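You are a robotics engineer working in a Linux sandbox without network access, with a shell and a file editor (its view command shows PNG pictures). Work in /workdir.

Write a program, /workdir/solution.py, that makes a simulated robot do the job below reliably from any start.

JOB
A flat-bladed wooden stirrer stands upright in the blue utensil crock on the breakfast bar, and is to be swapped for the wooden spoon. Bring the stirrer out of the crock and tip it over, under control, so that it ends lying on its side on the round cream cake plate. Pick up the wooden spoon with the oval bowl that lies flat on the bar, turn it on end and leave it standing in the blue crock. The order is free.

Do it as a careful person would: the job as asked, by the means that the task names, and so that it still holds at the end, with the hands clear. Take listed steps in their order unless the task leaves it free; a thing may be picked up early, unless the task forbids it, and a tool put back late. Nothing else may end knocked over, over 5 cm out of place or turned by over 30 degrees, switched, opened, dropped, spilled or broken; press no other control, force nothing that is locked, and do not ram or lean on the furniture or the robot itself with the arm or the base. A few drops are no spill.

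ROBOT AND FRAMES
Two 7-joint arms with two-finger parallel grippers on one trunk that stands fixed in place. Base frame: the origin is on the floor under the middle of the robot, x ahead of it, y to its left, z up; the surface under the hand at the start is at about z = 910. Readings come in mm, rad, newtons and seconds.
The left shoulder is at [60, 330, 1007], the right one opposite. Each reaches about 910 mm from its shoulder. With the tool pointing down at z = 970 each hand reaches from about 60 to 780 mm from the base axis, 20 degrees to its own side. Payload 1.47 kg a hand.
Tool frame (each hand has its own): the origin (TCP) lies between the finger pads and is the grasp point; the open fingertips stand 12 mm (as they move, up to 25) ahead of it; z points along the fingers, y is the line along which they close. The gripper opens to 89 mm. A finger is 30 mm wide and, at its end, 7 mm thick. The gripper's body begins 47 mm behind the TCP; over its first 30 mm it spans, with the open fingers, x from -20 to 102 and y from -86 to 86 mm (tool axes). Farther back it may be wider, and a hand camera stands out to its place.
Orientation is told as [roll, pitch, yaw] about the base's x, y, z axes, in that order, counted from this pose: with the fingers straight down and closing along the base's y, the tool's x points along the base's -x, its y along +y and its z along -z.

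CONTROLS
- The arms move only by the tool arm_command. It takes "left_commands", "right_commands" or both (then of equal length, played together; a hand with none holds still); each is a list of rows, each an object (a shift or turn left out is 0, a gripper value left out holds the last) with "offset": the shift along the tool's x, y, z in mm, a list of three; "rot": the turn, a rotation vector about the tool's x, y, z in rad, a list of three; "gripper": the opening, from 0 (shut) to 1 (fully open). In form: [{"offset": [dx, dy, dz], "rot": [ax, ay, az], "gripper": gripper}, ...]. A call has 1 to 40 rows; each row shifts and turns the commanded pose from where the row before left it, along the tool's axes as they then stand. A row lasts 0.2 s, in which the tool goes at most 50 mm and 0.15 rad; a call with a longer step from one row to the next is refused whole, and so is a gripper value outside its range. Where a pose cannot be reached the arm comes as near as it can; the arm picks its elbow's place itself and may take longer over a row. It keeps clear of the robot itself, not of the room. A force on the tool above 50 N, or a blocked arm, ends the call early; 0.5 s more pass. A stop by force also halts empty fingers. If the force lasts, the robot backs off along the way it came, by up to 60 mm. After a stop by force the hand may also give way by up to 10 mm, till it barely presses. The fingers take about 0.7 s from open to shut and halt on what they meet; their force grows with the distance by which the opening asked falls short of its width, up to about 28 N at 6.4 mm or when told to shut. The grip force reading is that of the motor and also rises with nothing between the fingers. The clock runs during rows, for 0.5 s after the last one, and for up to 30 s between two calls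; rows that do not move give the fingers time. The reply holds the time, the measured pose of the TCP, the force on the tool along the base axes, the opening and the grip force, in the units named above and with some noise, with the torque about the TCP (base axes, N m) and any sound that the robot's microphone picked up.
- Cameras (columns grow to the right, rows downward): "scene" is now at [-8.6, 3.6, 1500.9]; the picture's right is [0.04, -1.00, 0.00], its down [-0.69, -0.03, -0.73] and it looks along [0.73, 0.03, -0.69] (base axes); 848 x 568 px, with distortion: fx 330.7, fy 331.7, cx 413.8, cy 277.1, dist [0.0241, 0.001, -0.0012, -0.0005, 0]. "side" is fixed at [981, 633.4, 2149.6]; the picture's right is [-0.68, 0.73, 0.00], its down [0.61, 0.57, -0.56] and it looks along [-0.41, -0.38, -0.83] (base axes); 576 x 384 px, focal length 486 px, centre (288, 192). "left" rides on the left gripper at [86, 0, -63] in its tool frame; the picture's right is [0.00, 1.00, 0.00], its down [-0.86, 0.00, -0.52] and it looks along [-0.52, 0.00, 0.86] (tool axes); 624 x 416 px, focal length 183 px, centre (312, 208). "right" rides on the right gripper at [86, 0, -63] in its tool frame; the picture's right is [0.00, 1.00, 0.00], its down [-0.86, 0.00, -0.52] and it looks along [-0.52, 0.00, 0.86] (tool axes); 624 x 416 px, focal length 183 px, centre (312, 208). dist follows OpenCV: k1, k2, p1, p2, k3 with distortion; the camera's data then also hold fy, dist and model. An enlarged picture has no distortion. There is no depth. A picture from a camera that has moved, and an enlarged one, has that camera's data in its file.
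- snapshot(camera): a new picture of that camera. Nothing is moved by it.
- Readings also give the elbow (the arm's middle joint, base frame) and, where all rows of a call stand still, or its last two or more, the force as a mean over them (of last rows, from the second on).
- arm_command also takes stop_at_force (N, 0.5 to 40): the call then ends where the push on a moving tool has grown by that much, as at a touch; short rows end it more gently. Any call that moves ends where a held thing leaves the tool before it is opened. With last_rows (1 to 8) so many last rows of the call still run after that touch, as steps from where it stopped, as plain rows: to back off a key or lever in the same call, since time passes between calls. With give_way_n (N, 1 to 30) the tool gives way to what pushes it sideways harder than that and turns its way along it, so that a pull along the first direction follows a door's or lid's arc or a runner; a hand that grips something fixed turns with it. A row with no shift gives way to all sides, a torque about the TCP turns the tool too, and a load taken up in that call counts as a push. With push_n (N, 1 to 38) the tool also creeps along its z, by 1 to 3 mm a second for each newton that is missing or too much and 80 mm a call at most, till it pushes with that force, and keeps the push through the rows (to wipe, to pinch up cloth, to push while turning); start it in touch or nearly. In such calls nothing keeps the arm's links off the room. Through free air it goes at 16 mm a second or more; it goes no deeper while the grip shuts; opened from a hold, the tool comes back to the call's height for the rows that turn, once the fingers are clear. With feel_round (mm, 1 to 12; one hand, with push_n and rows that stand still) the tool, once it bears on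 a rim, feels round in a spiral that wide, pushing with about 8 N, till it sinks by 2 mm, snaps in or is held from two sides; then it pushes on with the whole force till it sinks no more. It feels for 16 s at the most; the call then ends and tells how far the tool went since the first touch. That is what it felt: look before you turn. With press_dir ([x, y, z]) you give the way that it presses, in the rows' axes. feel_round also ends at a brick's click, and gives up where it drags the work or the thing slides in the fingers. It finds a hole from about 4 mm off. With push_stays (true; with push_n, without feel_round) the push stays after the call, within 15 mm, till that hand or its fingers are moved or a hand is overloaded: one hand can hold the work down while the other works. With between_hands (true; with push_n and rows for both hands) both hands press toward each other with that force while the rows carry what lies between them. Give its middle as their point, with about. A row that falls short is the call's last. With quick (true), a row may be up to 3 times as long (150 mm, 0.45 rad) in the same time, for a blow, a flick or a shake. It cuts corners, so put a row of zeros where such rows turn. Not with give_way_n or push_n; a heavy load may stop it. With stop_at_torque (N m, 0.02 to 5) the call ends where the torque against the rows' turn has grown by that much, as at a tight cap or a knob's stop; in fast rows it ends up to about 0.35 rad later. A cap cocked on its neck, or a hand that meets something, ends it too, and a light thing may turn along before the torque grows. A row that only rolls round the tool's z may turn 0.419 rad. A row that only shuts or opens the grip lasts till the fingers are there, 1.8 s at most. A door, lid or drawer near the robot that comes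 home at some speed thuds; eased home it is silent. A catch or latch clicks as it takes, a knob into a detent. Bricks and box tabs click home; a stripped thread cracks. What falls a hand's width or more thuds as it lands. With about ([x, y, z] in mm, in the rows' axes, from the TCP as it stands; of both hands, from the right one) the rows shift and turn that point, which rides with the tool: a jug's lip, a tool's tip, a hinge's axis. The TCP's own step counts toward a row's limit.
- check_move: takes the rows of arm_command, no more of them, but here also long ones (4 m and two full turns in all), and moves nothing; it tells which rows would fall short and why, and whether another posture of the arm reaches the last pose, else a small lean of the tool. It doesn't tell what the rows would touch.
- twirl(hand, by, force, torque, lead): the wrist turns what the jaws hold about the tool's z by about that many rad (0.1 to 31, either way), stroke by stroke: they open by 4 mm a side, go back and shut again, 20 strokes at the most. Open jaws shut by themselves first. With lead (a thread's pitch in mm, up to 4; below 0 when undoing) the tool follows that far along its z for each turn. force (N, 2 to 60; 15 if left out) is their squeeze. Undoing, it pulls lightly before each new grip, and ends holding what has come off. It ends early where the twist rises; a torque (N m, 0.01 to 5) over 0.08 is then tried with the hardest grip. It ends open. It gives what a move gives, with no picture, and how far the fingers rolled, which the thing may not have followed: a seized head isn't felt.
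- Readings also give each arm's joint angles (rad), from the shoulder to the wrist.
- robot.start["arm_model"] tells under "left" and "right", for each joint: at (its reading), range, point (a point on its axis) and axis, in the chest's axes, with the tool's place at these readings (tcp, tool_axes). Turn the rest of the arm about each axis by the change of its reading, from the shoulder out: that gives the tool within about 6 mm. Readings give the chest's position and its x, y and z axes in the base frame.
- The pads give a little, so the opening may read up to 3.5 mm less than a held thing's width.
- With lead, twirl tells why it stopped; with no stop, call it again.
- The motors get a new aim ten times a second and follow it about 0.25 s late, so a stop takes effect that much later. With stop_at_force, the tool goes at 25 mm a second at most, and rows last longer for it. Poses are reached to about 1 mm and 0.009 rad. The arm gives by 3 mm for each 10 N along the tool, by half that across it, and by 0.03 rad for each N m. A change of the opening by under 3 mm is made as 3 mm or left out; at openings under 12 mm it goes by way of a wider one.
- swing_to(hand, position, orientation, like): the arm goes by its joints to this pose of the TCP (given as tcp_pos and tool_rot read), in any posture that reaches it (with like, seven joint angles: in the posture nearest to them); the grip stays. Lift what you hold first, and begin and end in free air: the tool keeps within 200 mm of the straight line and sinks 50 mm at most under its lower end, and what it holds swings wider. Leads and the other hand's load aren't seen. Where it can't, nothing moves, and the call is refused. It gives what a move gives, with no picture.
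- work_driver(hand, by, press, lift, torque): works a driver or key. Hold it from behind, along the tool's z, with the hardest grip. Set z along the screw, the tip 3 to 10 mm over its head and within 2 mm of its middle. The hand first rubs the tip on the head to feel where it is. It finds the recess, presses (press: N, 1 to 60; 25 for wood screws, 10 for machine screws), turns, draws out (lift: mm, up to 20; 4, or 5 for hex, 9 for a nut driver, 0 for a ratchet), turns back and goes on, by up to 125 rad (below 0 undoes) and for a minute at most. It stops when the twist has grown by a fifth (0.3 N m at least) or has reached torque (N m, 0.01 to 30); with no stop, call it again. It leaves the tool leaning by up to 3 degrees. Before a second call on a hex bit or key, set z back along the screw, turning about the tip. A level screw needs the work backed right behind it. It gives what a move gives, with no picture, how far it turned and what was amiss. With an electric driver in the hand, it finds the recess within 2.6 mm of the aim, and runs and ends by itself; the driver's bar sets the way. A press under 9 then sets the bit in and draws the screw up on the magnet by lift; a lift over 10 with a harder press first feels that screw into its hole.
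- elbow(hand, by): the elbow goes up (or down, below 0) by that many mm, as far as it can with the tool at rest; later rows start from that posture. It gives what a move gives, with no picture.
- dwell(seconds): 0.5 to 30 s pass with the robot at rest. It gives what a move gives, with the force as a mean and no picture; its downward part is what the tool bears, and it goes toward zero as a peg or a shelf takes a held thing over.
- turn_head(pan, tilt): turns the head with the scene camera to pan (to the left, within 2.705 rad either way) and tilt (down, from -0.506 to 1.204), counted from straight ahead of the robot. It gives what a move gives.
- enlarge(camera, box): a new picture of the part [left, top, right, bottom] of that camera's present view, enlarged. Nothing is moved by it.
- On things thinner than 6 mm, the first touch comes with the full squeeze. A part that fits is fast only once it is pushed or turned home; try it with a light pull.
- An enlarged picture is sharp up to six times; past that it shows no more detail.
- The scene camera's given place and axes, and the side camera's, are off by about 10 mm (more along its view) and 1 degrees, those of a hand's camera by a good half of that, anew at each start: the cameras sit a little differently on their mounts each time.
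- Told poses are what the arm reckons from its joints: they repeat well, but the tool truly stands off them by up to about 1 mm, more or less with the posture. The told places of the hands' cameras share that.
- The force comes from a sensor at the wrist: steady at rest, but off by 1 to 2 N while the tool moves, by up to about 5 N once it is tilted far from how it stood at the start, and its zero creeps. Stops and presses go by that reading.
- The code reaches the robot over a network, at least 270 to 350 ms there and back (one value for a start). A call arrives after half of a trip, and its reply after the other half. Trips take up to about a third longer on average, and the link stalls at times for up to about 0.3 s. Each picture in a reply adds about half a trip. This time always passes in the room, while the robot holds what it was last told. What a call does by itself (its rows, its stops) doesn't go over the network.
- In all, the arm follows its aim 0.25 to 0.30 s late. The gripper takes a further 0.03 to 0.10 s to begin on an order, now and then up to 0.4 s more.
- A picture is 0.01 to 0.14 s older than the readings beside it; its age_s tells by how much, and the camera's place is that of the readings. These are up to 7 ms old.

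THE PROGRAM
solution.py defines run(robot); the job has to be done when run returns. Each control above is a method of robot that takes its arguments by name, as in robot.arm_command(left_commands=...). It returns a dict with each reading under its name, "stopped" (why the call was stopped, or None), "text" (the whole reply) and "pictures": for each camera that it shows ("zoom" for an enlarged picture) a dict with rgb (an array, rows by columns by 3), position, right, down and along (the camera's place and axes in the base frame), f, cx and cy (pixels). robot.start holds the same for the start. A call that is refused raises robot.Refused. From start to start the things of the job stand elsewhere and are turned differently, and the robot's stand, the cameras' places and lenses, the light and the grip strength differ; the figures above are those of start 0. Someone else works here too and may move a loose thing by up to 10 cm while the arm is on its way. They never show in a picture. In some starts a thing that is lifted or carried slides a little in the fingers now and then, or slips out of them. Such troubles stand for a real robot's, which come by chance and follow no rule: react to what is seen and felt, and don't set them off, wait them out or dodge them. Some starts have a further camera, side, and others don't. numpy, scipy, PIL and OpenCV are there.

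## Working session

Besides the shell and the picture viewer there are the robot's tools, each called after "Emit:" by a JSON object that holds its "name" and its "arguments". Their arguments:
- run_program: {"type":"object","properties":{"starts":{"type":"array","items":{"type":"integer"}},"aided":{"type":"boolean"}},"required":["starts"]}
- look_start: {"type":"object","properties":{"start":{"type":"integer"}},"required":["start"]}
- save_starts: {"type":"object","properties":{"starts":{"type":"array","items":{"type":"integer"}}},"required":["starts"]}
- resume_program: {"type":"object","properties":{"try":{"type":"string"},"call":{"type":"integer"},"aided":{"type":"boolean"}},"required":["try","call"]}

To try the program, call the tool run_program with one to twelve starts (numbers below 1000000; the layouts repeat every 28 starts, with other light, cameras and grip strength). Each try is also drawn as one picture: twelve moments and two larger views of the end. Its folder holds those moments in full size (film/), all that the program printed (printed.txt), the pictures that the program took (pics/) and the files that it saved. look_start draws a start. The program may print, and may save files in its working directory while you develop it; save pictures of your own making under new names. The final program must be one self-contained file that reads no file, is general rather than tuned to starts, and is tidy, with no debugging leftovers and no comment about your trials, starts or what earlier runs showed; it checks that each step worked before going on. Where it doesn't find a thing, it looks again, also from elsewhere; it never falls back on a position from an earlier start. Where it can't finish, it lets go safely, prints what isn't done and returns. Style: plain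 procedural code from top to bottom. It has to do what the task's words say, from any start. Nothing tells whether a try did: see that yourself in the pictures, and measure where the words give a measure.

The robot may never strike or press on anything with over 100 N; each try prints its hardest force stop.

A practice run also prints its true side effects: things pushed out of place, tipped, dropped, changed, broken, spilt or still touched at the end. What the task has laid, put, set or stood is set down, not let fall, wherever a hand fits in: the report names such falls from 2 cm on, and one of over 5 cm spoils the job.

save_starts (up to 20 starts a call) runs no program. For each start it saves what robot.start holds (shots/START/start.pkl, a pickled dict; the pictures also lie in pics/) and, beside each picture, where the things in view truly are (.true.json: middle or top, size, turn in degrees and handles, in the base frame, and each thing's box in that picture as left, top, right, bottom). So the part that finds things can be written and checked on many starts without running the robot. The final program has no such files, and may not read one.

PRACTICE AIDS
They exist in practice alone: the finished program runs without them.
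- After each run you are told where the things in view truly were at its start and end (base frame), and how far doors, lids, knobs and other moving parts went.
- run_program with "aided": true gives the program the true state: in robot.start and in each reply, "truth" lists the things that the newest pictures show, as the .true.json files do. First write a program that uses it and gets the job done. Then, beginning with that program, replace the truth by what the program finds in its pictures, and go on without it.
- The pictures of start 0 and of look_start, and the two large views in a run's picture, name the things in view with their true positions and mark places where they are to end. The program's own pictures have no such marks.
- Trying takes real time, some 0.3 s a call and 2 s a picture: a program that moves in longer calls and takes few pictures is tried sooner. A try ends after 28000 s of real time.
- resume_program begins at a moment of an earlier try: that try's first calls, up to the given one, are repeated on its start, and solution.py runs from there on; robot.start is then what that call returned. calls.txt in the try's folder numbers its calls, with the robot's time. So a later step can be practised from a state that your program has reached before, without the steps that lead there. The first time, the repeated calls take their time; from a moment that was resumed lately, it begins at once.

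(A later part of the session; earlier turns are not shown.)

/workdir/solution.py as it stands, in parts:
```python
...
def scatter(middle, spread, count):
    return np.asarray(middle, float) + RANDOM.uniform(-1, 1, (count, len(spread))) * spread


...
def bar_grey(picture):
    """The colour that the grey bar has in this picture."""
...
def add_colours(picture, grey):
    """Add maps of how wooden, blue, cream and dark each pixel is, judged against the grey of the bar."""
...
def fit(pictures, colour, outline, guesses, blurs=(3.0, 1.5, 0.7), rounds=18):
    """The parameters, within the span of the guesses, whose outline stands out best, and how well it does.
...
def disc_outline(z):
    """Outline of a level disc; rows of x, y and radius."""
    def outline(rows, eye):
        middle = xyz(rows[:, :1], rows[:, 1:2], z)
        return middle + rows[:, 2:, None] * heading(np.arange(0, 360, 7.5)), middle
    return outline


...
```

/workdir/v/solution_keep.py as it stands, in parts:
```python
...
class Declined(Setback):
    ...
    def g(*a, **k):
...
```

View /workdir/montage_033.png

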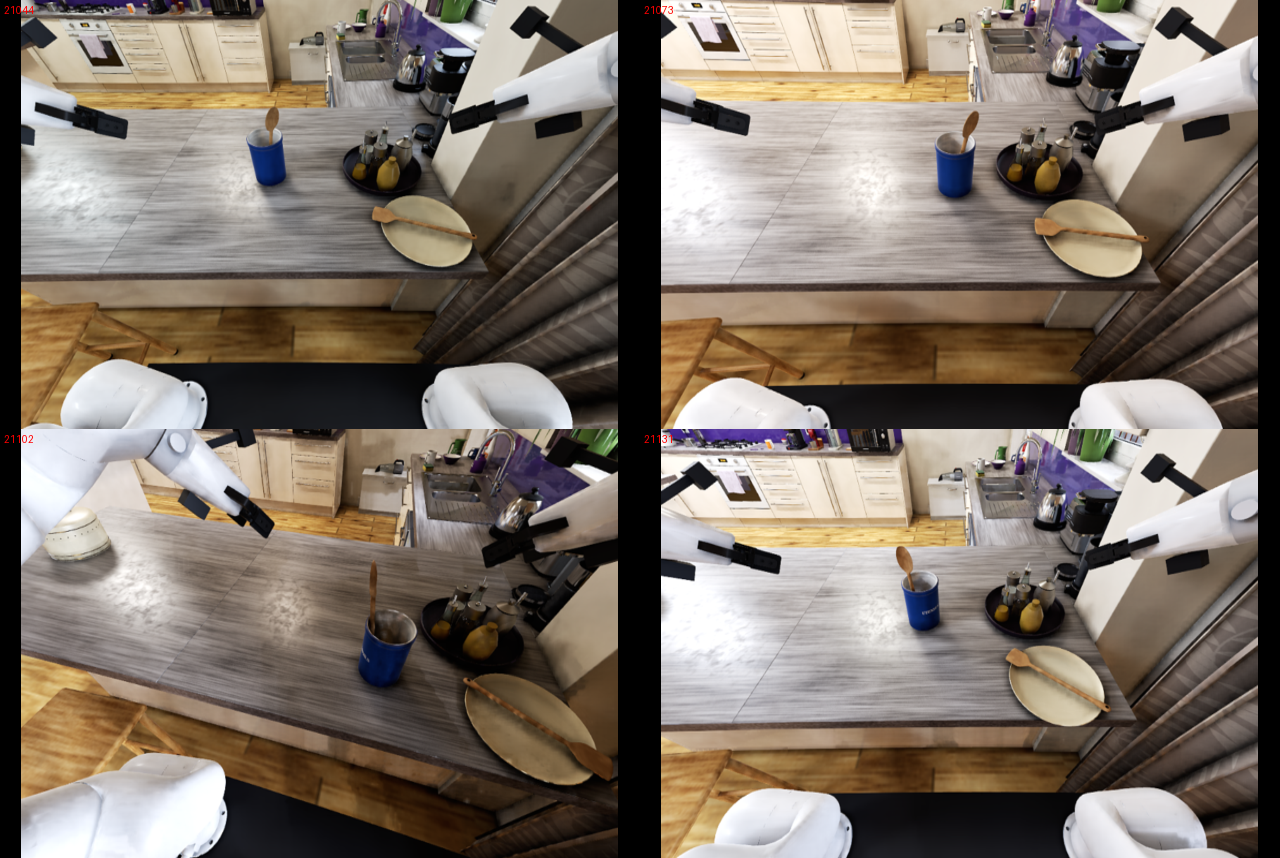

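```bash
cd /workdir && sed -n 138,281p solution.py && sed -n 561,727p solution.py && sed -n 1000,1053p solution.py && sed -n 55,80p runs/033_start21102/calls.txt && ls runs/033_start21102/pics/*.png | sed -n 20,60p
```

```text
# ---------------------------------------------------------------- seeing

def project(picture, points):
    d = (points - picture['position']) @ np.array([picture['right'], picture['down'], picture['along']]).T
    x, y = d[..., 0] / np.maximum(d[..., 2], 1), d[..., 1] / np.maximum(d[..., 2], 1)
    if 'dist' in picture:
        k1, k2, p1, p2, k3 = picture['dist']
        r = np.minimum(x * x + y * y, 4)
        g = 1 + r * (k1 + r * (k2 + r * k3))
        x, y = x * g + 2 * p1 * x * y + p2 * (r + 2 * x * x), y * g + p1 * (r + 2 * y * y) + 2 * p2 * x * y
    return np.stack([picture['cx'] + picture['f'] * x, picture['cy'] + picture.get('fy', picture['f']) * y], -1)


def sample(field, pixels):
    """Values of an image at rows of pixel places; nan outside it."""
    return cv2.remap(field, np.clip(pixels, -9, 9999).astype(np.float32), None, cv2.INTER_LINEAR,
                     borderMode=cv2.BORDER_CONSTANT, borderValue=(np.nan,) * 4)


def bar_grey(picture):
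    """The colour that the grey bar has in this picture."""
    rgb = picture['rgb'].astype(np.float32)
    x, y = np.meshgrid(np.arange(380, 950, 12), np.arange(-150, 650, 12))
    bar = sample(rgb, project(picture, xyz(x, y, BAR_Z))).reshape(-1, 3)
    bar = bar[np.isfinite(bar[:, 0])]
    bar = (bar if len(bar) > 100 else rgb.reshape(-1, 3)) + 1
    bar = bar[bar.mean(1) >= np.percentile(bar.mean(1), 30)]
    return np.median(bar / bar.mean(1, keepdims=True), 0) * np.median(bar.mean(1))


def add_colours(picture, grey):
    """Add maps of how wooden, blue, cream and dark each pixel is, judged against the grey of the bar."""
    rgb = (picture['rgb'] / grey).astype(np.float32)
    red, green, blue = np.moveaxis(np.log(rgb + 0.2), -1, 0)
    redness, yellowness, warmth = red - green, green - blue, red - blue
    # Where the red is burnt out, the yellowness stands in for it.
    burnt = np.clip((picture['rgb'][..., 0] - 238.0) / 12, 0, 1)
    redness += burnt * np.maximum(0, np.minimum(0.16, 0.8 * (yellowness - 0.12)) - redness)
    picture['light'] = np.log(rgb.mean(-1) + 0.1)
    picture['wood'] = np.tanh(np.maximum(0, np.minimum(redness, yellowness) - np.maximum(0, yellowness - 0.45)) / 0.2)
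    picture['blue'] = np.clip(-warmth / 0.9, 0, 1)
    picture['cream'] = np.clip(warmth / 0.22, -0.5, 1) * 0.5 + np.clip(picture['light'], -0.5, 0.5)
    picture['dark'] = np.clip(-picture['light'] / 1.6, 0, 1)
    return picture


def contrast(picture, maps, edge, core, reach):
    """How much each edge point stands out, by its colour and, where it has that colour, by any step in brightness.

    Each edge point comes with a core point inside the shape.
    """
    at = project(picture, edge)
    inward = project(picture, core) - at
    share = reach / (norm(inward)[..., None] + 1e-6)
    inside = sample(maps, at + inward * np.minimum(share, 1))
    step = inside - sample(maps, at - inward * share)
    return np.nan_to_num(step[..., 0] + inside[..., 0] * np.minimum(abs(step[..., 1]), 0.35))


def fit(pictures, colour, outline, guesses, blurs=(3.0, 1.5, 0.7), rounds=18):
    """The parameters, within the span of the guesses, whose outline stands out best, and how well it does.

    A wooden thing has to stand out on both flanks, or the bar's edge against the wooden floor would pass for one.
    """
    low, high = guesses.min(0), guesses.max(0)
    shading, evenness = (0.7, 0.3) if colour == 'wood' else (0.0, 0.0)
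    for blur in blurs:
        maps = [cv2.GaussianBlur(np.dstack([p[colour], shading * p['light']]), (0, 0), blur) for p in pictures]

        def score(rows):
            steps = [contrast(p, m, *outline(rows, p['position']), 1 + 1.3 * blur) for p, m in zip(pictures, maps)]
            one, other = np.mean(steps, 0).reshape(len(rows), 2, -1).mean(-1).T
            return (one + other) / 2 - evenness * abs(one - other) - ((rows < low) | (rows > high)).any(1)

        guesses, quality = evolve(score, guesses, rounds)
        best = guesses[0]
        guesses = np.r_[guesses, scatter(best, (high - low) / 60, 60)]
    return best, quality


def finger_outline(errors, eye):
    """Edges of the open fingers in the tool frame, as they look from a camera that is off by these errors."""
    edge = np.r_[np.linspace([-14, 45.3, -22], [-14, 45.3, 9], 8), np.linspace([-11, 45.3, 11.5], [11, 45.3, 11.5], 8),
                 np.linspace([15.5, 47, 11], [15.5, 51, 11], 4), np.linspace([15.5, 52, 9], [15.5, 53, -20], 10)]
    inward = np.repeat([[5, 0, 0], [0, 0, -5], [0, 0, -5], [0, -5, 0]], [8, 8, 4, 10], 0)
    return [np.r_[p, p * [1, -1, 1]] - errors[:, None] for p in (edge, edge + inward)]


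def crock_outline(places, eye):
    """The border of the crock's blue outer wall."""
    facing = azimuth_of(eye[:2] - places)[:, None]
    flank = np.degrees(np.arccos(np.minimum(59 / norm(eye[:2] - places), 1)))[:, None]
    arc, height = np.linspace(-0.8, 0.8, 9), np.linspace(925, 1055, 8)
    around = np.r_[arc, arc, np.ones(8), -np.ones(8)]
    z = np.r_[np.full(9, 1066), np.full(9, 912), height, height]
    middle = xyz(places[:, :1], places[:, 1:], 0)
    radius = np.interp(z, [912, 1066], [55, 61.5])[:, None]
    edge = middle + radius * heading(facing + flank * around) + z[:, None] * UP
    core = middle + radius * heading(facing + flank * around * (abs(around) < 1))
    return edge, core + np.where(abs(around) < 1, 990, z)[:, None] * UP


def disc_outline(z):
    """Outline of a level disc; rows of x, y and radius."""
    def outline(rows, eye):
        middle = xyz(rows[:, :1], rows[:, 1:2], z)
        return middle + rows[:, 2:, None] * heading(np.arange(0, 360, 7.5)), middle
    return outline


def utensil_outline(kind, place, start=0.0):
    """Outline of a utensil from this distance along its handle on; place turns rows of parameters into its poses."""
    shape = SHAPE[kind]
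    along = np.r_[0, 0.5, np.arange(5, 215, 12), np.arange(217, 294, 5.5), 295.5, 297, 298]
    along = along[along >= start]
    size = xyz(0, np.interp(along, shape[:, 0], shape[:, 1]), np.interp(along, shape[:, 0], shape[:, 2]))
    spine, core = along[:, None] * EX, np.clip(along, 12, 275)[:, None] * EX

    def outline(rows, eye):
        poses = place(rows)
        sight = np.einsum('nji,nj->ni', poses[:, :3, :3], eye - poses[:, :3, 3])
        flank = size * unit(size * np.cross(EX, sight)[:, None])
        return apply(poses, np.concatenate([spine + flank, spine - flank], 1)), apply(poses, np.r_[core, core])
    return outline


def lying_pose(rows):
    """Rows of: x, y and z of the middle, heading, slope."""
    return pose(rows[..., :3], heading(rows[..., 3], rows[..., 4])) @ shift(-LENGTH / 2)


def standing_pose(crock, rows):
    """Rows of: heading and radius of the spot where it passes the rim, the foot's offset that way and across, twist."""
    outward, across = heading(rows[..., 0]), heading(rows[..., 0] + 90)
    foot = xyz(*crock, CROCK_FLOOR) + rows[..., 2:3] * outward + rows[..., 3:4] * across
    rim = xyz(*crock, CROCK_TOP) + rows[..., 1:2] * outward
    return pose(foot, rim - foot, heading(rows[..., 0] + rows[..., 4]))


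def held_pose(rows):
    """Rows of: distance of the grip from the handle's end, y and z there in the tool frame, pitch, roll."""
    return shift(0, rows[..., 1], rows[..., 2]) @ pitch(rows[..., 3]) @ roll(rows[..., 4]) @ shift(-rows[..., 0])


# ---------------------------------------------------------------- finding the things

def look(w, camera, box=None):
    """A picture, or an enlarged part of one, with what is known of the camera's error put right."""
    try:
        if box is None:
            picture = dict(w['robot'].snapshot(camera=camera)['pictures'][camera])
        else:
            picture = dict(w['robot'].enlarge(camera=camera, box=box)['pictures']['zoom'])
    except w['robot'].Refused as refusal:
        raise NotSeen(f'the {camera} camera gave no picture: {refusal}')
    picture['position'] = picture['position'] + w['bias'].get(camera, 0)
    if camera in w['mount']:
        picture['position'] += tool_pose(w, camera)[:3, :3] @ w['mount'][camera]
    grey = bar_grey(picture)
    usual = w['grey'].setdefault(camera, grey)
    return add_colours(picture, usual * np.clip(grey.mean() / usual.mean(), 0.6, 1.2))


def look_closer(w, camera, picture, point, reach):
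    """An enlarged picture of what lies within reach of a point, from the camera that took this picture."""
    middle, size = project(picture, point), np.array(picture['rgb'].shape[1::-1])
    half = max(20, reach * picture['f'] / ((point - picture['position']) @ picture['along']))
    box = np.r_[np.clip(middle - half, 0, size - 20), np.clip(middle + half, 20, size)]
    return look(w, camera, box.astype(int).tolist())


def in_tool_frame(picture, tool):
    axes = {name: picture[name] @ tool[:3, :3] for name in ('right', 'down', 'along')}
    return dict(picture, position=(picture['position'] - tool[:3, 3]) @ tool[:3, :3], **axes)


def find_mount(w, hand):
    """How far a hand's camera sits off its told place, from where it sees the open fingers."""
    pictures = [w['first'][hand], in_tool_frame(look(w, hand), tool_pose(w, hand))]
    error, quality = fit(pictures, 'dark', finger_outline, scatter([0, 0, 0], [22, 18, 22], 3000))
    return error if quality > 0.15 else np.zeros(3)


def find_crock(pictures, near, span):
    place, quality = fit(pictures, 'blue', crock_outline, scatter(near, [span, span], 300 + 4 * span))
    if quality < 0.12:
        raise NotSeen('the crock was not found')
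    return place


def find_plate(pictures, near, span):
    rows = scatter([*near, PLATE_RADIUS], [span, span, 7], 500 + 8 * span)
    row, quality = fit(pictures, 'cream', disc_outline(PLATE_TOP - 1), rows)
    if quality < 0.15:
        raise NotSeen('the plate was not found')
    return row[:2]


def find_tray(w, pictures):
    """The tray of cruets has to be kept clear of, and it marks the end of the bar."""
    rows = scatter([750, -250, TRAY_RADIUS], [250, 250, 4], 6000)
    row, quality = fit(pictures, 'dark', disc_outline(TRAY_RIM), rows)
    if quality < 0.16:
        raise NotSeen('the tray of cruets was not found')
    w.update(tray=row[:2], corner=row[:2] - TRAY_FROM_CORNER, clutter=(row[:2], TRAY_RADIUS + 5, TRAY_TOP))


def find_standing(w, pictures):
    """The pose of the utensil that may stand in the crock, or None."""
    if w['in_crock'] is None:
        return None
    rows = scatter([0, 50, 0, 0, 90], [200, 8, 46, 26, 110], 5000)
    if w['stance'] is not None:
        rows = np.r_[rows, scatter(w['stance'], [8, 2, 6, 6, 12], 300)]
    outline = utensil_outline(w['in_crock'], lambda stances: standing_pose(w['crock'], stances), 155)
    stance, quality = fit(pictures, 'wood', outline, rows, (4.0, 2.0, 1.0), 25)
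    if quality < 0.27:
        return None
    w['stance'] = stance
    return standing_pose(w['crock'], stance)


def refit_lying(picture, kind, row, span):
    return fit([picture], 'wood', utensil_outline(kind, lying_pose), scatter(row, span, 2000), (5.0, 2.0, 1.0), 22)


def blot_out(picture, middles, radii):
    """Wipe these balls from a picture's wood map."""
    for middle, radius in zip(middles, radii):
        size = (radius + 10) * picture['f'] / max(100, (middle - picture['position']) @ picture['along'])
        pixel = np.clip(project(picture, middle), -999, 9999).astype(int)
        cv2.circle(picture['wood'], pixel.tolist(), int(size), 0, -1)


def search_bar(w, picture):
    """The best guess at a utensil that lies anywhere on the bar, as a row for lying_pose, and its quality."""
    heads = scatter([*(w['corner'] + [310, 620]), BAR_Z + 14], [360, 670, 10], 200000)
    wood = sample(cv2.GaussianBlur(picture['wood'], (0, 0), 2), project(picture, heads.reshape(400, -1, 3)))
    odds = (np.nan_to_num(wood).ravel() ** 4 + 1e-5) * np.where((heads[:, :2] > w['corner']).all(1), 1, 0.05)
    heads, facing = heads[RANDOM.choice(len(heads), 12000, p=odds / odds.sum())], RANDOM.uniform(-200, 200, 12000)
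    rows = np.c_[heads - 110 * heading(facing), facing, 0 * facing]
    return fit([picture], 'wood', utensil_outline('spoon', lying_pose), rows[(rows[:, :2] > w['corner'] + 20).all(1)])


def judge_lying(w, camera, picture, row):
    """From an enlarged picture: how much more this is like the spoon than the stirrer, and its row; None if neither."""
    close = look_closer(w, camera, picture, row[:3], 230)
    fits = {kind: refit_lying(close, kind, row, [35, 35, 25, 8, 3]) for kind in SHAPE}
    row, quality = max(fits.values(), key=lambda found: found[1])
    if quality < 0.33:
        return None
    sight = row[:3] - picture['position']
    height = PLATE_TOP + 4 if norm(row[:2] - w['plate']) < PLATE_RADIUS else BAR_Z + 6
    row = np.r_[row[:3] + sight * (height - row[2]) / sight[2], row[3], 0]
    likeness = {kind: fits[kind][1] + 0.12 * (norm(row[:2] - w['lay_at'].get(kind, np.inf)) < 120) for kind in SHAPE}
    return likeness['spoon'] - likeness['stirrer'] + 0.04, row


def find_lying(w, camera, picture):
    """The utensils that lie in view, by kind, as rows for lying_pose."""
    picture, found = dict(picture, wood=picture['wood'].copy()), []
    kinds = [kind for kind in SHAPE if w['standing'] is None or kind != w['in_crock']]
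    blot_out(picture, xyz(*w['tray'], [BAR_Z + 40, BAR_Z + 80]), [95, 95])
    if w['standing'] is not None:
        blot_out(picture, *utensil_balls(w['standing']))
    for _ in range(len(kinds) + 1):
        row, quality = search_bar(w, picture)
        blot_out(picture, *utensil_balls(lying_pose(row)))
        verdict = judge_lying(w, camera, picture, row) if quality > 0.2 else None
        if verdict is not None:
            found.append(verdict)
        if len(found) == len(kinds):
            break
    found.sort(key=lambda verdict: verdict[0])
    if len(found) < len(kinds):
        kinds = ['spoon' if likeness > 0 else 'stirrer' for likeness, _ in found]
    lying = {kind: row for kind, (_, row) in zip(kinds, found)}
    w['lay_at'].update({kind: row[:2] for kind, row in lying.items()})
    return lying


def survey(w, camera):
    """With both hands parked, find the crock, the plate and what stands in the crock. Returns what lies about."""
    w['bias'] = {}
    pictures = {name: look(w, name) for name in ('scene', 'left', 'right')}
    rough = find_crock([pictures['scene']], [600, 50], 500)
    crock = find_crock([pictures['left'], pictures['right']], rough, 80)
    for name, picture in pictures.items():
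        place, quality = fit([picture], 'blue', crock_outline, scatter(crock, [80, 80], 600))
        if quality > 0.15:
            w['bias'][name] = np.r_[crock - place, 0]
            picture['position'] = picture['position'] + w['bias'][name]
    plate = find_plate([pictures['right']], find_plate([pictures['scene']], [550, -150], 450), 50)
    if w['tray'] is None:
        find_tray(w, [pictures['scene'], pictures['right']])
    w.update(crock=crock, plate=plate)
    close = look_closer(w, 'scene', pictures['scene'], xyz(*crock, CROCK_TOP + 50), 260)
    w['standing'] = find_standing(w, [close, pictures['left'], pictures['right']])
    return find_lying(w, camera, pictures[camera])


def measure_load(w, hand, span=(45, 2.5, 0, 25, 40)):
    """See from its head how the utensil sits in the fingers. One view tells its pitch or its depth, but not both."""
    picture = in_tool_frame(look(w, hand), tool_pose(w, hand))
    rows = scatter(w['grip'] * [1, 0, 1, 1, 1], span, 4000)
    rows = np.r_[rows, scatter(w['grip'], np.minimum(span, 3), 200)]
    row, quality = fit([picture], 'wood', utensil_outline(w['kind'], held_pose, 215), rows, (8.0, 3.0, 1.2), 25)
    if quality > 0.3:
        w['grip'] = row


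            if kind not in in_view:
                raise NotSeen(f'the {kind} was not found')
        elif w['may_redo'] and ('spoon' not in w['set_down'] or w['standing'][2, 0] < np.cos(np.radians(24))):
            kind, w['may_redo'] = 'spoon', False
        else:
            return True
        take(w, kind, lying)
        w['undone'] = w['undone'] or [kind]
    put(w)
    return False


def give_up(w):
    """Lay down what is still in a hand, get the hands clear and tell what is not done."""
    for _ in range(3):
        try:
            back_off(w)
            if w['holder'] is not None:
                lay_down(w, w['holder'], on_plate=False)
            for hand in w['arm']:
                park(w, hand, 0)
            break
        except Setback as trouble:
            print('Setback:', trouble)
    aims = dict(stirrer='lie on the plate', spoon='stand in the crock')
    for kind in w['undone']:
        print(f'Not done: the {kind} was not seen to {aims[kind]}.')


def run(robot):
    start = robot.start
    w = dict(robot=robot, now=dict(start), arm={hand: read_arm(start, hand) for hand in ('left', 'right')},
             first={}, grey={}, mount={}, bias={}, holder=None, kind=None, exit=None, at_crock=False, stride=1.0,
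             crock=None, tray=None, standing=None, stance=None, in_crock='stirrer', lay_at={},
             hand_for=dict(stirrer='right', spoon='left'), set_down=set(), undone=['stirrer', 'spoon'], may_redo=True)
    # Until the bar has been seen, the arms keep above everything that may stand on it.
    w.update(corner=np.array([270.0, -430.0]), clutter=(np.array([1250.0, 0.0]), 1000.0, PARK_Z - 60))
    for hand in w['arm']:
        picture = dict(start['pictures'][hand])
        w['first'][hand] = in_tool_frame(add_colours(picture, bar_grey(picture)), tool_pose(w, hand))
    doubt = 0
    for _ in range(30):
        try:
            back_off(w)
            for hand in w['arm']:
                if hand not in w['mount']:
                    glide(w, hand, shift(z=max(0.0, PARK_Z - tool_pose(w, hand)[2, 3])) @ tool_pose(w, hand))
            if next_step(w, doubt // 3):
                print('Done: the stirrer lies on the plate and the spoon stands in the crock.')
                return
        except Setback as trouble:
            print('Setback:', trouble)
            doubt += 3 if isinstance(trouble, NotSeen) else 1
    give_up(w)
55 88.3 s arm_command
56 89.6 s arm_command
57 90.9 s arm_command
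58 93.5 s arm_command
59 96.8 s swing_to
60 98.6 s swing_to
61 100.5 s swing_to
62 102.0 s arm_command
63 103.3 s turn_head
64 103.7 s snapshot
65 104.2 s snapshot
66 104.7 s snapshot
67 107.8 s swing_to
68 109.3 s swing_to
69 110.8 s turn_head
70 111.1 s snapshot
71 111.7 s snapshot
72 112.2 s snapshot
73 113.5 s enlarge
74 114.3 s enlarge
75 115.7 s enlarge
76 117.7 s arm_command
77 122.9 s swing_to
78 125.0 s swing_to
79 125.4 s snapshot
80 129.8 s arm_command
runs/033_start21102/pics/058_right.png
runs/033_start21102/pics/059_right.png
runs/033_start21102/pics/062_right.png
runs/033_start21102/pics/063_right.png
runs/033_start21102/pics/080_scene.png
runs/033_start21102/pics/081_left.png
runs/033_start21102/pics/082_right.png
runs/033_start21102/pics/087_scene.png
runs/033_start21102/pics/088_left.png
runs/033_start21102/pics/089_right.png
runs/033_start21102/pics/090_zoom.png
runs/033_start21102/pics/091_zoom.png
runs/033_start21102/pics/092_zoom.png
runs/033_start21102/pics/098_left.png
runs/033_start21102/pics/100_left.png
runs/033_start21102/pics/105_left.png
runs/033_start21102/pics/108_left.png
runs/033_start21102/pics/117_left.png
runs/033_start21102/pics/119_left.png
runs/033_start21102/pics/126_left.png
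runs/033_start21102/pics/127_scene.png
runs/033_start21102/pics/128_right.png
runs/033_start21102/pics/130_left.png
runs/033_start21102/pics/131_scene.png
runs/033_start21102/pics/132_right.png
runs/033_start21102/pics/136_scene.png
runs/033_start21102/pics/137_right.png
runs/033_start21102/pics/148_scene.png
runs/033_start21102/pics/149_left.png
runs/033_start21102/pics/150_right.png
runs/033_start21102/pics/151_zoom.png
runs/033_start21102/pics/152_zoom.png
```

```bash
cd /workdir && cat runs/033_start21102/pics/080_scene.json | head -c 600; echo; cat > platecheck.py <<'E'
import sys, json, glob, re, numpy as np
from PIL import Image
import solution as S
def load(p):
    d=json.load(open(p[:-4]+'.json'))
    pic={k:(np.array(v,float) if isinstance(v,list) else v) for k,v in d.items()}
    pic['rgb']=np.array(Image.open(p).convert('RGB'))
    return pic
def surveys(d):
    fs=sorted(glob.glob(d+'/pics/*.png')); names=[re.sub(r'.*\d+_|\.png','',f) for f in fs]
    return [(fs[i],fs[i+2]) for i in range(4,len(fs)-2) if names[i:i+3]==['scene','left','right']]
def one(d):
    out=[]; usual={}
    for a,b in surveys(d):
        P={}
        for n,f in (('scene',a),('right',b)):
            p=load(f); g=S.bar_grey(p); u=usual.setdefault(n,g)
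            P[n]=S.add_colours(p,u*np.clip(g.mean()/u.mean(),0.6,1.2))
        r,q=S.fit([P['scene']],'cream',S.disc_outline(928),S.scatter([550,-150,130],[450,450,7],4100))
        r2,q2=S.fit([P['right']],'cream',S.disc_outline(928),S.scatter([*r[:2],130],[50,50,7],900))
        out.append(f"{a[-13:-10]} scene {r[:2].round()} {q:.2f} right {r2[:2].round()} {q2:.2f}")
    return d+' | '+' | '.join(out)
if __name__=='__main__':
    from multiprocessing import Pool
    with Pool(4) as p:
        for l in p.map(one,sorted(glob.glob('runs/03[123]_*'))): print(l)
E
python3 platecheck.py
```

```text
{"position": [-10.8, -0.1, 1497.1], "right": [-0.001, -1.0, 0.0], "down": [-0.7172, 0.0007, -0.6969], "along": [0.6969, -0.0007, -0.7172], "f": 350.3, "cx": 413.8, "cy": 277.1, "fy": 351.4, "dist": [0.0241, 0.001, -0.0012, -0.0005, 0], "model": "radial", "age_s": 0.031}
runs/031_start20348 | 020 scene [ 462. -360.] 0.56 right [ 477. -348.] 0.50 | 034 scene [ 461. -359.] 0.36 right [ 465. -368.] 0.00 | 039 scene [ 458. -356.] 0.27 right [ 468. -330.] 0.00 | 075 scene [ 462. -360.] 0.45 right [ 477. -347.] 0.39 | 134 scene [ 462. -360.] 0.45 right [ 478. -348.] 0.41
runs/031_start20377 | 019 scene [ 449. -272.] 0.72 right [ 427. -270.] 0.65 | 031 scene [ 449. -272.] 0.69 right [ 417. -245.] 0.00 | 036 scene [ 448. -272.] 0.68 right [ 475. -228.] 0.00 | 070 scene [ 449. -272.] 0.63 right [ 427. -270.] 0.54 | 132 scene [ 449. -272.] 0.62 right [ 427. -270.] 0.55
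runs/031_start20406 | 020 scene [ 403. -283.] 0.72 right [ 387. -273.] 0.67 | 040 scene [ 403. -282.] 0.34 right [ 407. -291.] 0.00 | 045 scene [ 401. -282.] 0.39 right [ 411. -256.] 0.00 | 079 scene [ 403. -283.] 0.64 right [ 387. -273.] 0.59 | 110 scene [ 403. -283.] 0.65 right [ 387. -273.] 0.59 | 163 scene [ 403. -283.] 0.63 right [ 387. -273.] 0.60
runs/031_start20435 | 025 scene [ 429. -358.] 0.46 right [ 418. -340.] 0.32 | 037 scene [ 429. -357.] 0.34 right [ 455. -313.] 0.00 | 042 scene [ 424. -354.] 0.23 right [ 451. -305.] 0.00 | 076 scene [ 429. -357.] 0.40 right [ 418. -339.] 0.28 | 112 scene [ 429. -358.] 0.40 right [ 418. -339.] 0.27 | 170 scene [ 429. -357.] 0.40 right [ 418. -340.] 0.28
runs/031_start20464 | 018 scene [ 509. -395.] 0.58 right [ 519. -386.] 0.55 | 031 scene [ 508. -395.] 0.55 right [ 512. -404.] 0.00 | 036 scene [ 508. -395.] 0.55 right [ 519. -369.] 0.00 | 071 scene [ 509. -395.] 0.50 right [ 520. -386.] 0.45 | 128 scene [ 509. -395.] 0.49 right [ 520. -386.] 0.46
runs/031_start20493 | 020 scene [ 540. -319.] 0.67 right [ 519. -300.] 0.62 | 033 scene [ 541. -319.] 0.66 right [ 509. -292.] 0.00 | 038 scene [ 540. -319.] 0.66 right [ 567. -275.] 0.00 | 074 scene [ 540. -319.] 0.60 right [ 519. -300.] 0.56 | 131 scene [ 540. -320.] 0.60 right [ 519. -299.] 0.55
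runs/031_start20522 | 020 scene [ 454. -297.] 0.60 right [ 460. -301.] 0.61 | 040 scene [ 557. -174.] 0.16 right [ 525. -222.] 0.03 | 045 scene [508. 236.] 0.12 right [554. 243.] 0.02 | 081 scene [ 455. -296.] 0.51 right [ 461. -301.] 0.54 | 133 scene [ 454. -297.] 0.51 right [ 461. -301.] 0.55
runs/031_start20551 | 019 scene [ 499. -285.] 0.60 right [ 491. -296.] 0.45 | 040 scene [591.  -5.] 0.12 right [574.  24.] 0.07 | 045 scene [ 498. -279.] 0.11 right [ 538. -236.] 0.03 | 079 scene [ 499. -285.] 0.52 right [ 491. -296.] 0.36 | 134 scene [ 499. -285.] 0.50 right [ 491. -296.] 0.36
runs/031_start20580 | 019 scene [ 429. -299.] 0.62 right [ 425. -277.] 0.59 | 032 scene [ 428. -299.] 0.57 right [ 471. -311.] 0.00 | 037 scene [ 428. -299.] 0.54 right [ 461. -321.] 0.00 | 070 scene [ 429. -299.] 0.53 right [ 425. -275.] 0.51 | 125 scene [ 429. -298.] 0.53 right [ 425. -275.] 0.50
runs/031_start20609 | 019 scene [ 409. -337.] 0.71 right [ 423. -334.] 0.55 | 037 scene [ 412. -335.] 0.21 right [ 419. -380.] 0.00 | 042 scene [ 409. -336.] 0.36 right [ 430. -315.] 0.00 | 076 scene [ 409. -337.] 0.64 right [ 422. -333.] 0.45 | 132 scene [ 409. -337.] 0.64 right [ 422. -333.] 0.45
runs/031_start20638 | 021 scene [ 484. -353.] 0.69 right [ 467. -347.] 0.58 | 039 scene [ 487. -353.] 0.32 right [ 530. -365.] 0.00 | 044 scene [ 484. -352.] 0.30 right [ 516. -374.] 0.00 | 078 scene [ 484. -352.] 0.61 right [ 468. -347.] 0.52 | 131 scene [ 484. -353.] 0.61 right [ 468. -347.] 0.52
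runs/031_start20667 | 022 scene [ 401. -377.] 0.52 right [ 418. -389.] 0.33 | 037 scene [ 401. -377.] 0.43 right [ 408. -421.] 0.00 | 042 scene [ 401. -377.] 0.36 right [ 422. -355.] 0.00 | 075 scene [ 401. -377.] 0.45 right [ 419. -388.] 0.27 | 139 scene [ 401. -377.] 0.46 right [ 418. -389.] 0.29
runs/032_start20696 | 021 scene [ 525. -301.] 0.48 right [ 505. -284.] 0.49 | 041 scene [812.  87.] 0.11 right [834.  75.] 0.03 | 046 scene [239.  -8.] 0.08 right [284. -35.] 0.01 | 082 scene [ 524. -301.] 0.41 right [ 504. -284.] 0.43 | 140 scene [ 524. -301.] 0.41 right [ 504. -284.] 0.44
runs/032_start20725 | 019 scene [ 439. -335.] 0.44 right [ 440. -319.] 0.36 | 034 scene [596. -10.] 0.09 right [620.  22.] 0.05 | 039 scene [ 435. -335.] 0.12 right [ 455. -305.] 0.09 | 073 scene [ 439. -335.] 0.38 right [ 440. -319.] 0.31 | 126 scene [ 439. -335.] 0.39 right [ 439. -318.] 0.32
runs/032_start20754 | 021 scene [ 517. -324.] 0.73 right [ 500. -318.] 0.64 | 033 scene [ 517. -324.] 0.59 right [ 557. -362.] 0.00 | 038 scene [ 516. -323.] 0.50 right [ 484. -346.] 0.00 | 073 scene [ 518. -324.] 0.62 right [ 501. -318.] 0.53 | 136 scene [ 518. -324.] 0.62 right [ 500. -318.] 0.54
runs/032_start20783 | 021 scene [ 449. -385.] 0.46 right [ 450. -359.] 0.43 | 033 scene [ 443. -380.] 0.16 right [ 476. -370.] 0.00 | 038 scene [ 445. -386.] 0.13 right [ 478. -395.] 0.00 | 073 scene [ 449. -385.] 0.40 right [ 450. -358.] 0.39 | 108 scene [ 449. -385.] 0.40 right [ 450. -359.] 0.39 | 138 scene [ 449. -385.] 0.40 right [ 449. -358.] 0.39 | 171 scene [ 459. -386.] 0.37 right [ 450. -358.] 0.40 | 222 scene [ 459. -386.] 0.39 right [ 450. -358.] 0.40
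runs/032_start20812 | 021 scene [ 458. -347.] 0.54 right [ 469. -343.] 0.46 | 034 scene [ 457. -346.] 0.31 right [ 500. -372.] 0.00 | 039 scene [ 454. -344.] 0.24 right [ 495. -380.] 0.00 | 075 scene [ 458. -346.] 0.46 right [ 469. -343.] 0.39 | 132 scene [ 458. -346.] 0.45 right [ 468. -343.] 0.39
runs/032_start20841 | 019 scene [ 403. -374.] 0.52 right [ 418. -394.] 0.40 | 032 scene [ 403. -374.] 0.41 right [ 431. -376.] 0.00 | 037 scene [ 401. -374.] 0.30 right [ 389. -348.] 0.00 | 070 scene [ 403. -374.] 0.45 right [ 417. -393.] 0.34 | 131 scene [ 403. -374.] 0.45 right [ 417. -393.] 0.34
runs/032_start20870 | 020 scene [ 511. -341.] 0.52 right [ 514. -347.] 0.49 | 039 scene [ 513. -340.] 0.23 right [ 556. -366.] 0.00 | 044 scene [ 510. -341.] 0.31 right [ 551. -377.] 0.00 | 078 scene [ 511. -341.] 0.44 right [ 514. -347.] 0.40 | 136 scene [ 511. -341.] 0.43 right [ 514. -347.] 0.40
runs/032_start20899 | 020 scene [ 487. -222.] 0.65 right [ 493. -205.] 0.62 | 033 scene [ 487. -222.] 0.59 right [ 515. -224.] 0.00 | 038 scene [ 486. -222.] 0.56 right [ 474. -197.] 0.00 | 072 scene [ 487. -222.] 0.55 right [ 493. -206.] 0.53 | 140 scene [ 487. -222.] 0.55 right [ 493. -206.] 0.52
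runs/032_start20928 | 018 scene [ 447. -250.] 0.71 right [ 437. -231.] 0.75 | 030 scene [ 447. -249.] 0.68 right [ 490. -275.] 0.00 | 035 scene [ 447. -249.] 0.69 right [ 488. -286.] 0.00 | 069 scene [ 447. -250.] 0.59 right [ 437. -231.] 0.62 | 125 scene [ 447. -250.] 0.58 right [ 437. -231.] 0.61
runs/032_start20957 | 018 scene [ 453. -298.] 0.57 right [ 445. -305.] 0.49 | 030 scene [ 448. -297.] 0.21 right [ 476. -299.] 0.00 | 035 scene [611. -44.] 0.18 right [602. -28.] 0.04 | 044 scene [ 446. -294.] 0.19 right [ 444. -284.] 0.00 | 049 scene [ 451. -299.] 0.20 right [ 490. -329.] 0.00 | 084 scene [ 453. -298.] 0.48 right [ 445. -305.] 0.38 | 138 scene [ 453. -298.] 0.48 right [ 445. -304.] 0.38
runs/032_start20986 | 018 scene [ 494. -298.] 0.53 right [ 494. -313.] 0.46 | 038 scene [600.  -2.] 0.15 right [577.  23.] 0.07 | 043 scene [679. -50.] 0.15 right [646. -16.] 0.04 | 079 scene [ 494. -298.] 0.45 right [ 494. -313.] 0.34 | 136 scene [ 494. -298.] 0.45 right [ 494. -312.] 0.35
runs/032_start21015 | 018 scene [ 445. -325.] 0.72 right [ 413. -353.] 0.39 | 038 scene [ 450. -325.] 0.33 right [ 484. -305.] 0.00 | 043 scene [ 445. -323.] 0.37 right [ 407. -365.] 0.00 | 077 scene [ 445. -325.] 0.63 right [ 413. -353.] 0.38 | 109 scene [ 445. -325.] 0.63 right [ 412. -352.] 0.38 | 161 scene [ 445. -325.] 0.62 right [ 413. -353.] 0.38
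runs/033_start21044 | 020 scene [ 474. -358.] 0.70 right [ 469. -348.] 0.66 | 038 scene [ 473. -357.] 0.43 right [ 507. -337.] 0.00 | 043 scene [ 473. -357.] 0.40 right [ 435. -398.] 0.00 | 079 scene [ 474. -358.] 0.60 right [ 469. -349.] 0.57 | 136 scene [ 474. -358.] 0.59 right [ 469. -348.] 0.57
runs/033_start21073 | 022 scene [ 455. -381.] 0.51 right [ 460. -378.] 0.47 | 040 scene [ 458. -380.] 0.21 right [ 445. -353.] 0.00 | 045 scene [ 455. -381.] 0.33 right [ 435. -342.] 0.00 | 080 scene [ 455. -381.] 0.44 right [ 460. -378.] 0.42 | 138 scene [ 455. -381.] 0.42 right [ 460. -378.] 0.41
runs/033_start21102 | 022 scene [ 399. -402.] 0.46 right [ 427. -383.] 0.19 | 039 scene [392. -80.] 0.19 right [347. -91.] 0.05 | 044 scene [398. 194.] 0.15 right [438. 144.] 0.03 | 080 scene [ 399. -402.] 0.40 right [ 429. -382.] 0.13 | 087 scene [ 400. -407.] 0.41 right [ 428. -380.] 0.18 | 148 scene [ 400. -407.] 0.41 right [ 428. -380.] 0.19
runs/033_start21131 | 021 scene [ 385. -299.] 0.58 right [ 389. -289.] 0.59 | 033 scene [ 385. -298.] 0.57 right [ 365. -259.] 0.00 | 038 scene [ 385. -298.] 0.55 right [ 351. -309.] 0.00 | 072 scene [ 386. -298.] 0.51 right [ 389. -289.] 0.51 | 138 scene [ 386. -298.] 0.51 right [ 389. -289.] 0.51
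```

```bash
cd /workdir && python3 - <<'E'
import numpy as np, cv2
from PIL import Image
import solution as S, platecheck as P
ims=[]
for f in ('runs/033_start21102/pics/082_right.png','runs/031_start20435/pics/078_right.png'):
    p=P.load(f); p=S.add_colours(p,S.bar_grey(p))
    c=np.clip((p['cream']+0.75)/1.75*255,0,255).astype(np.uint8)
    ims.append(np.hstack([p['rgb'],np.dstack([c]*3)]))
    print(f,S.bar_grey(p))
Image.fromarray(np.vstack(ims)).save('plate_dim.png')
E
grep -n "plate" solution.py | sed -n 1,60p; ls shots | wc -l
```

```text
runs/033_start21102/pics/082_right.png [130.86647  114.64729  103.388794]
runs/031_start20435/pics/078_right.png [175.49602 160.71643 148.02924]
1:"""Swap the wooden stirrer in the blue crock for the wooden spoon, and lay the stirrer on the cake plate.
383:            gaps += [(z - BAR_Z - part[1]).min(-1), gap_to_drum(part, w['plate'], PLATE_RADIUS, PLATE_TOP)]
607:def find_plate(pictures, near, span):
611:        raise NotSeen('the plate was not found')
669:    height = PLATE_TOP + 4 if norm(row[:2] - w['plate']) < PLATE_RADIUS else BAR_Z + 6
699:    """With both hands parked, find the crock, the plate and what stands in the crock. Returns what lies about."""
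709:    plate = find_plate([pictures['right']], find_plate([pictures['scene']], [550, -150], 450), 50)
712:    w.update(crock=crock, plate=plate)
865:    on_bar = row[2] < BAR_Z + 14 and norm(stages[2, :2, 3] - w['plate']) > PLATE_RADIUS + 20
878:def lay_down(w, hand, on_plate):
879:    """Tip the utensil in the hand over and lay it level across the plate, or else on a free part of the bar."""
880:    spots = ([0], [0]) if on_plate else (w['corner'][0] + [170, 290], np.arange(-150, 500, 100))
884:        middle = xyz(*w['plate'], PLATE_TOP) if on_plate else xyz(x, y, BAR_Z)
885:        room = np.minimum(norm(middle[..., :2] - w['crock']) - 220, norm(middle[..., :2] - w['plate']) - 290)
886:        price = abs(slope) / 2 + (0 if on_plate else 10.0 * (room < 0) + abs(y) / 200)
896:        if on_plate:
897:            w['plate'] = find_plate([look(w, hand)], w['plate'], 120)
907:    if on_plate:
962:            lay_down(w, w['holder'], on_plate=True)
970:        lay_down(w, w['holder'], on_plate=False)
984:    if not ('stirrer' in w['set_down'] and 'stirrer' in lying and norm(lying['stirrer'][:2] - w['plate']) < 55):
1018:                lay_down(w, w['holder'], on_plate=False)
1024:    aims = dict(stirrer='lie on the plate', spoon='stand in the crock')
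1048:                print('Done: the stirrer lies on the plate and the spoon stands in the crock.')
40
```

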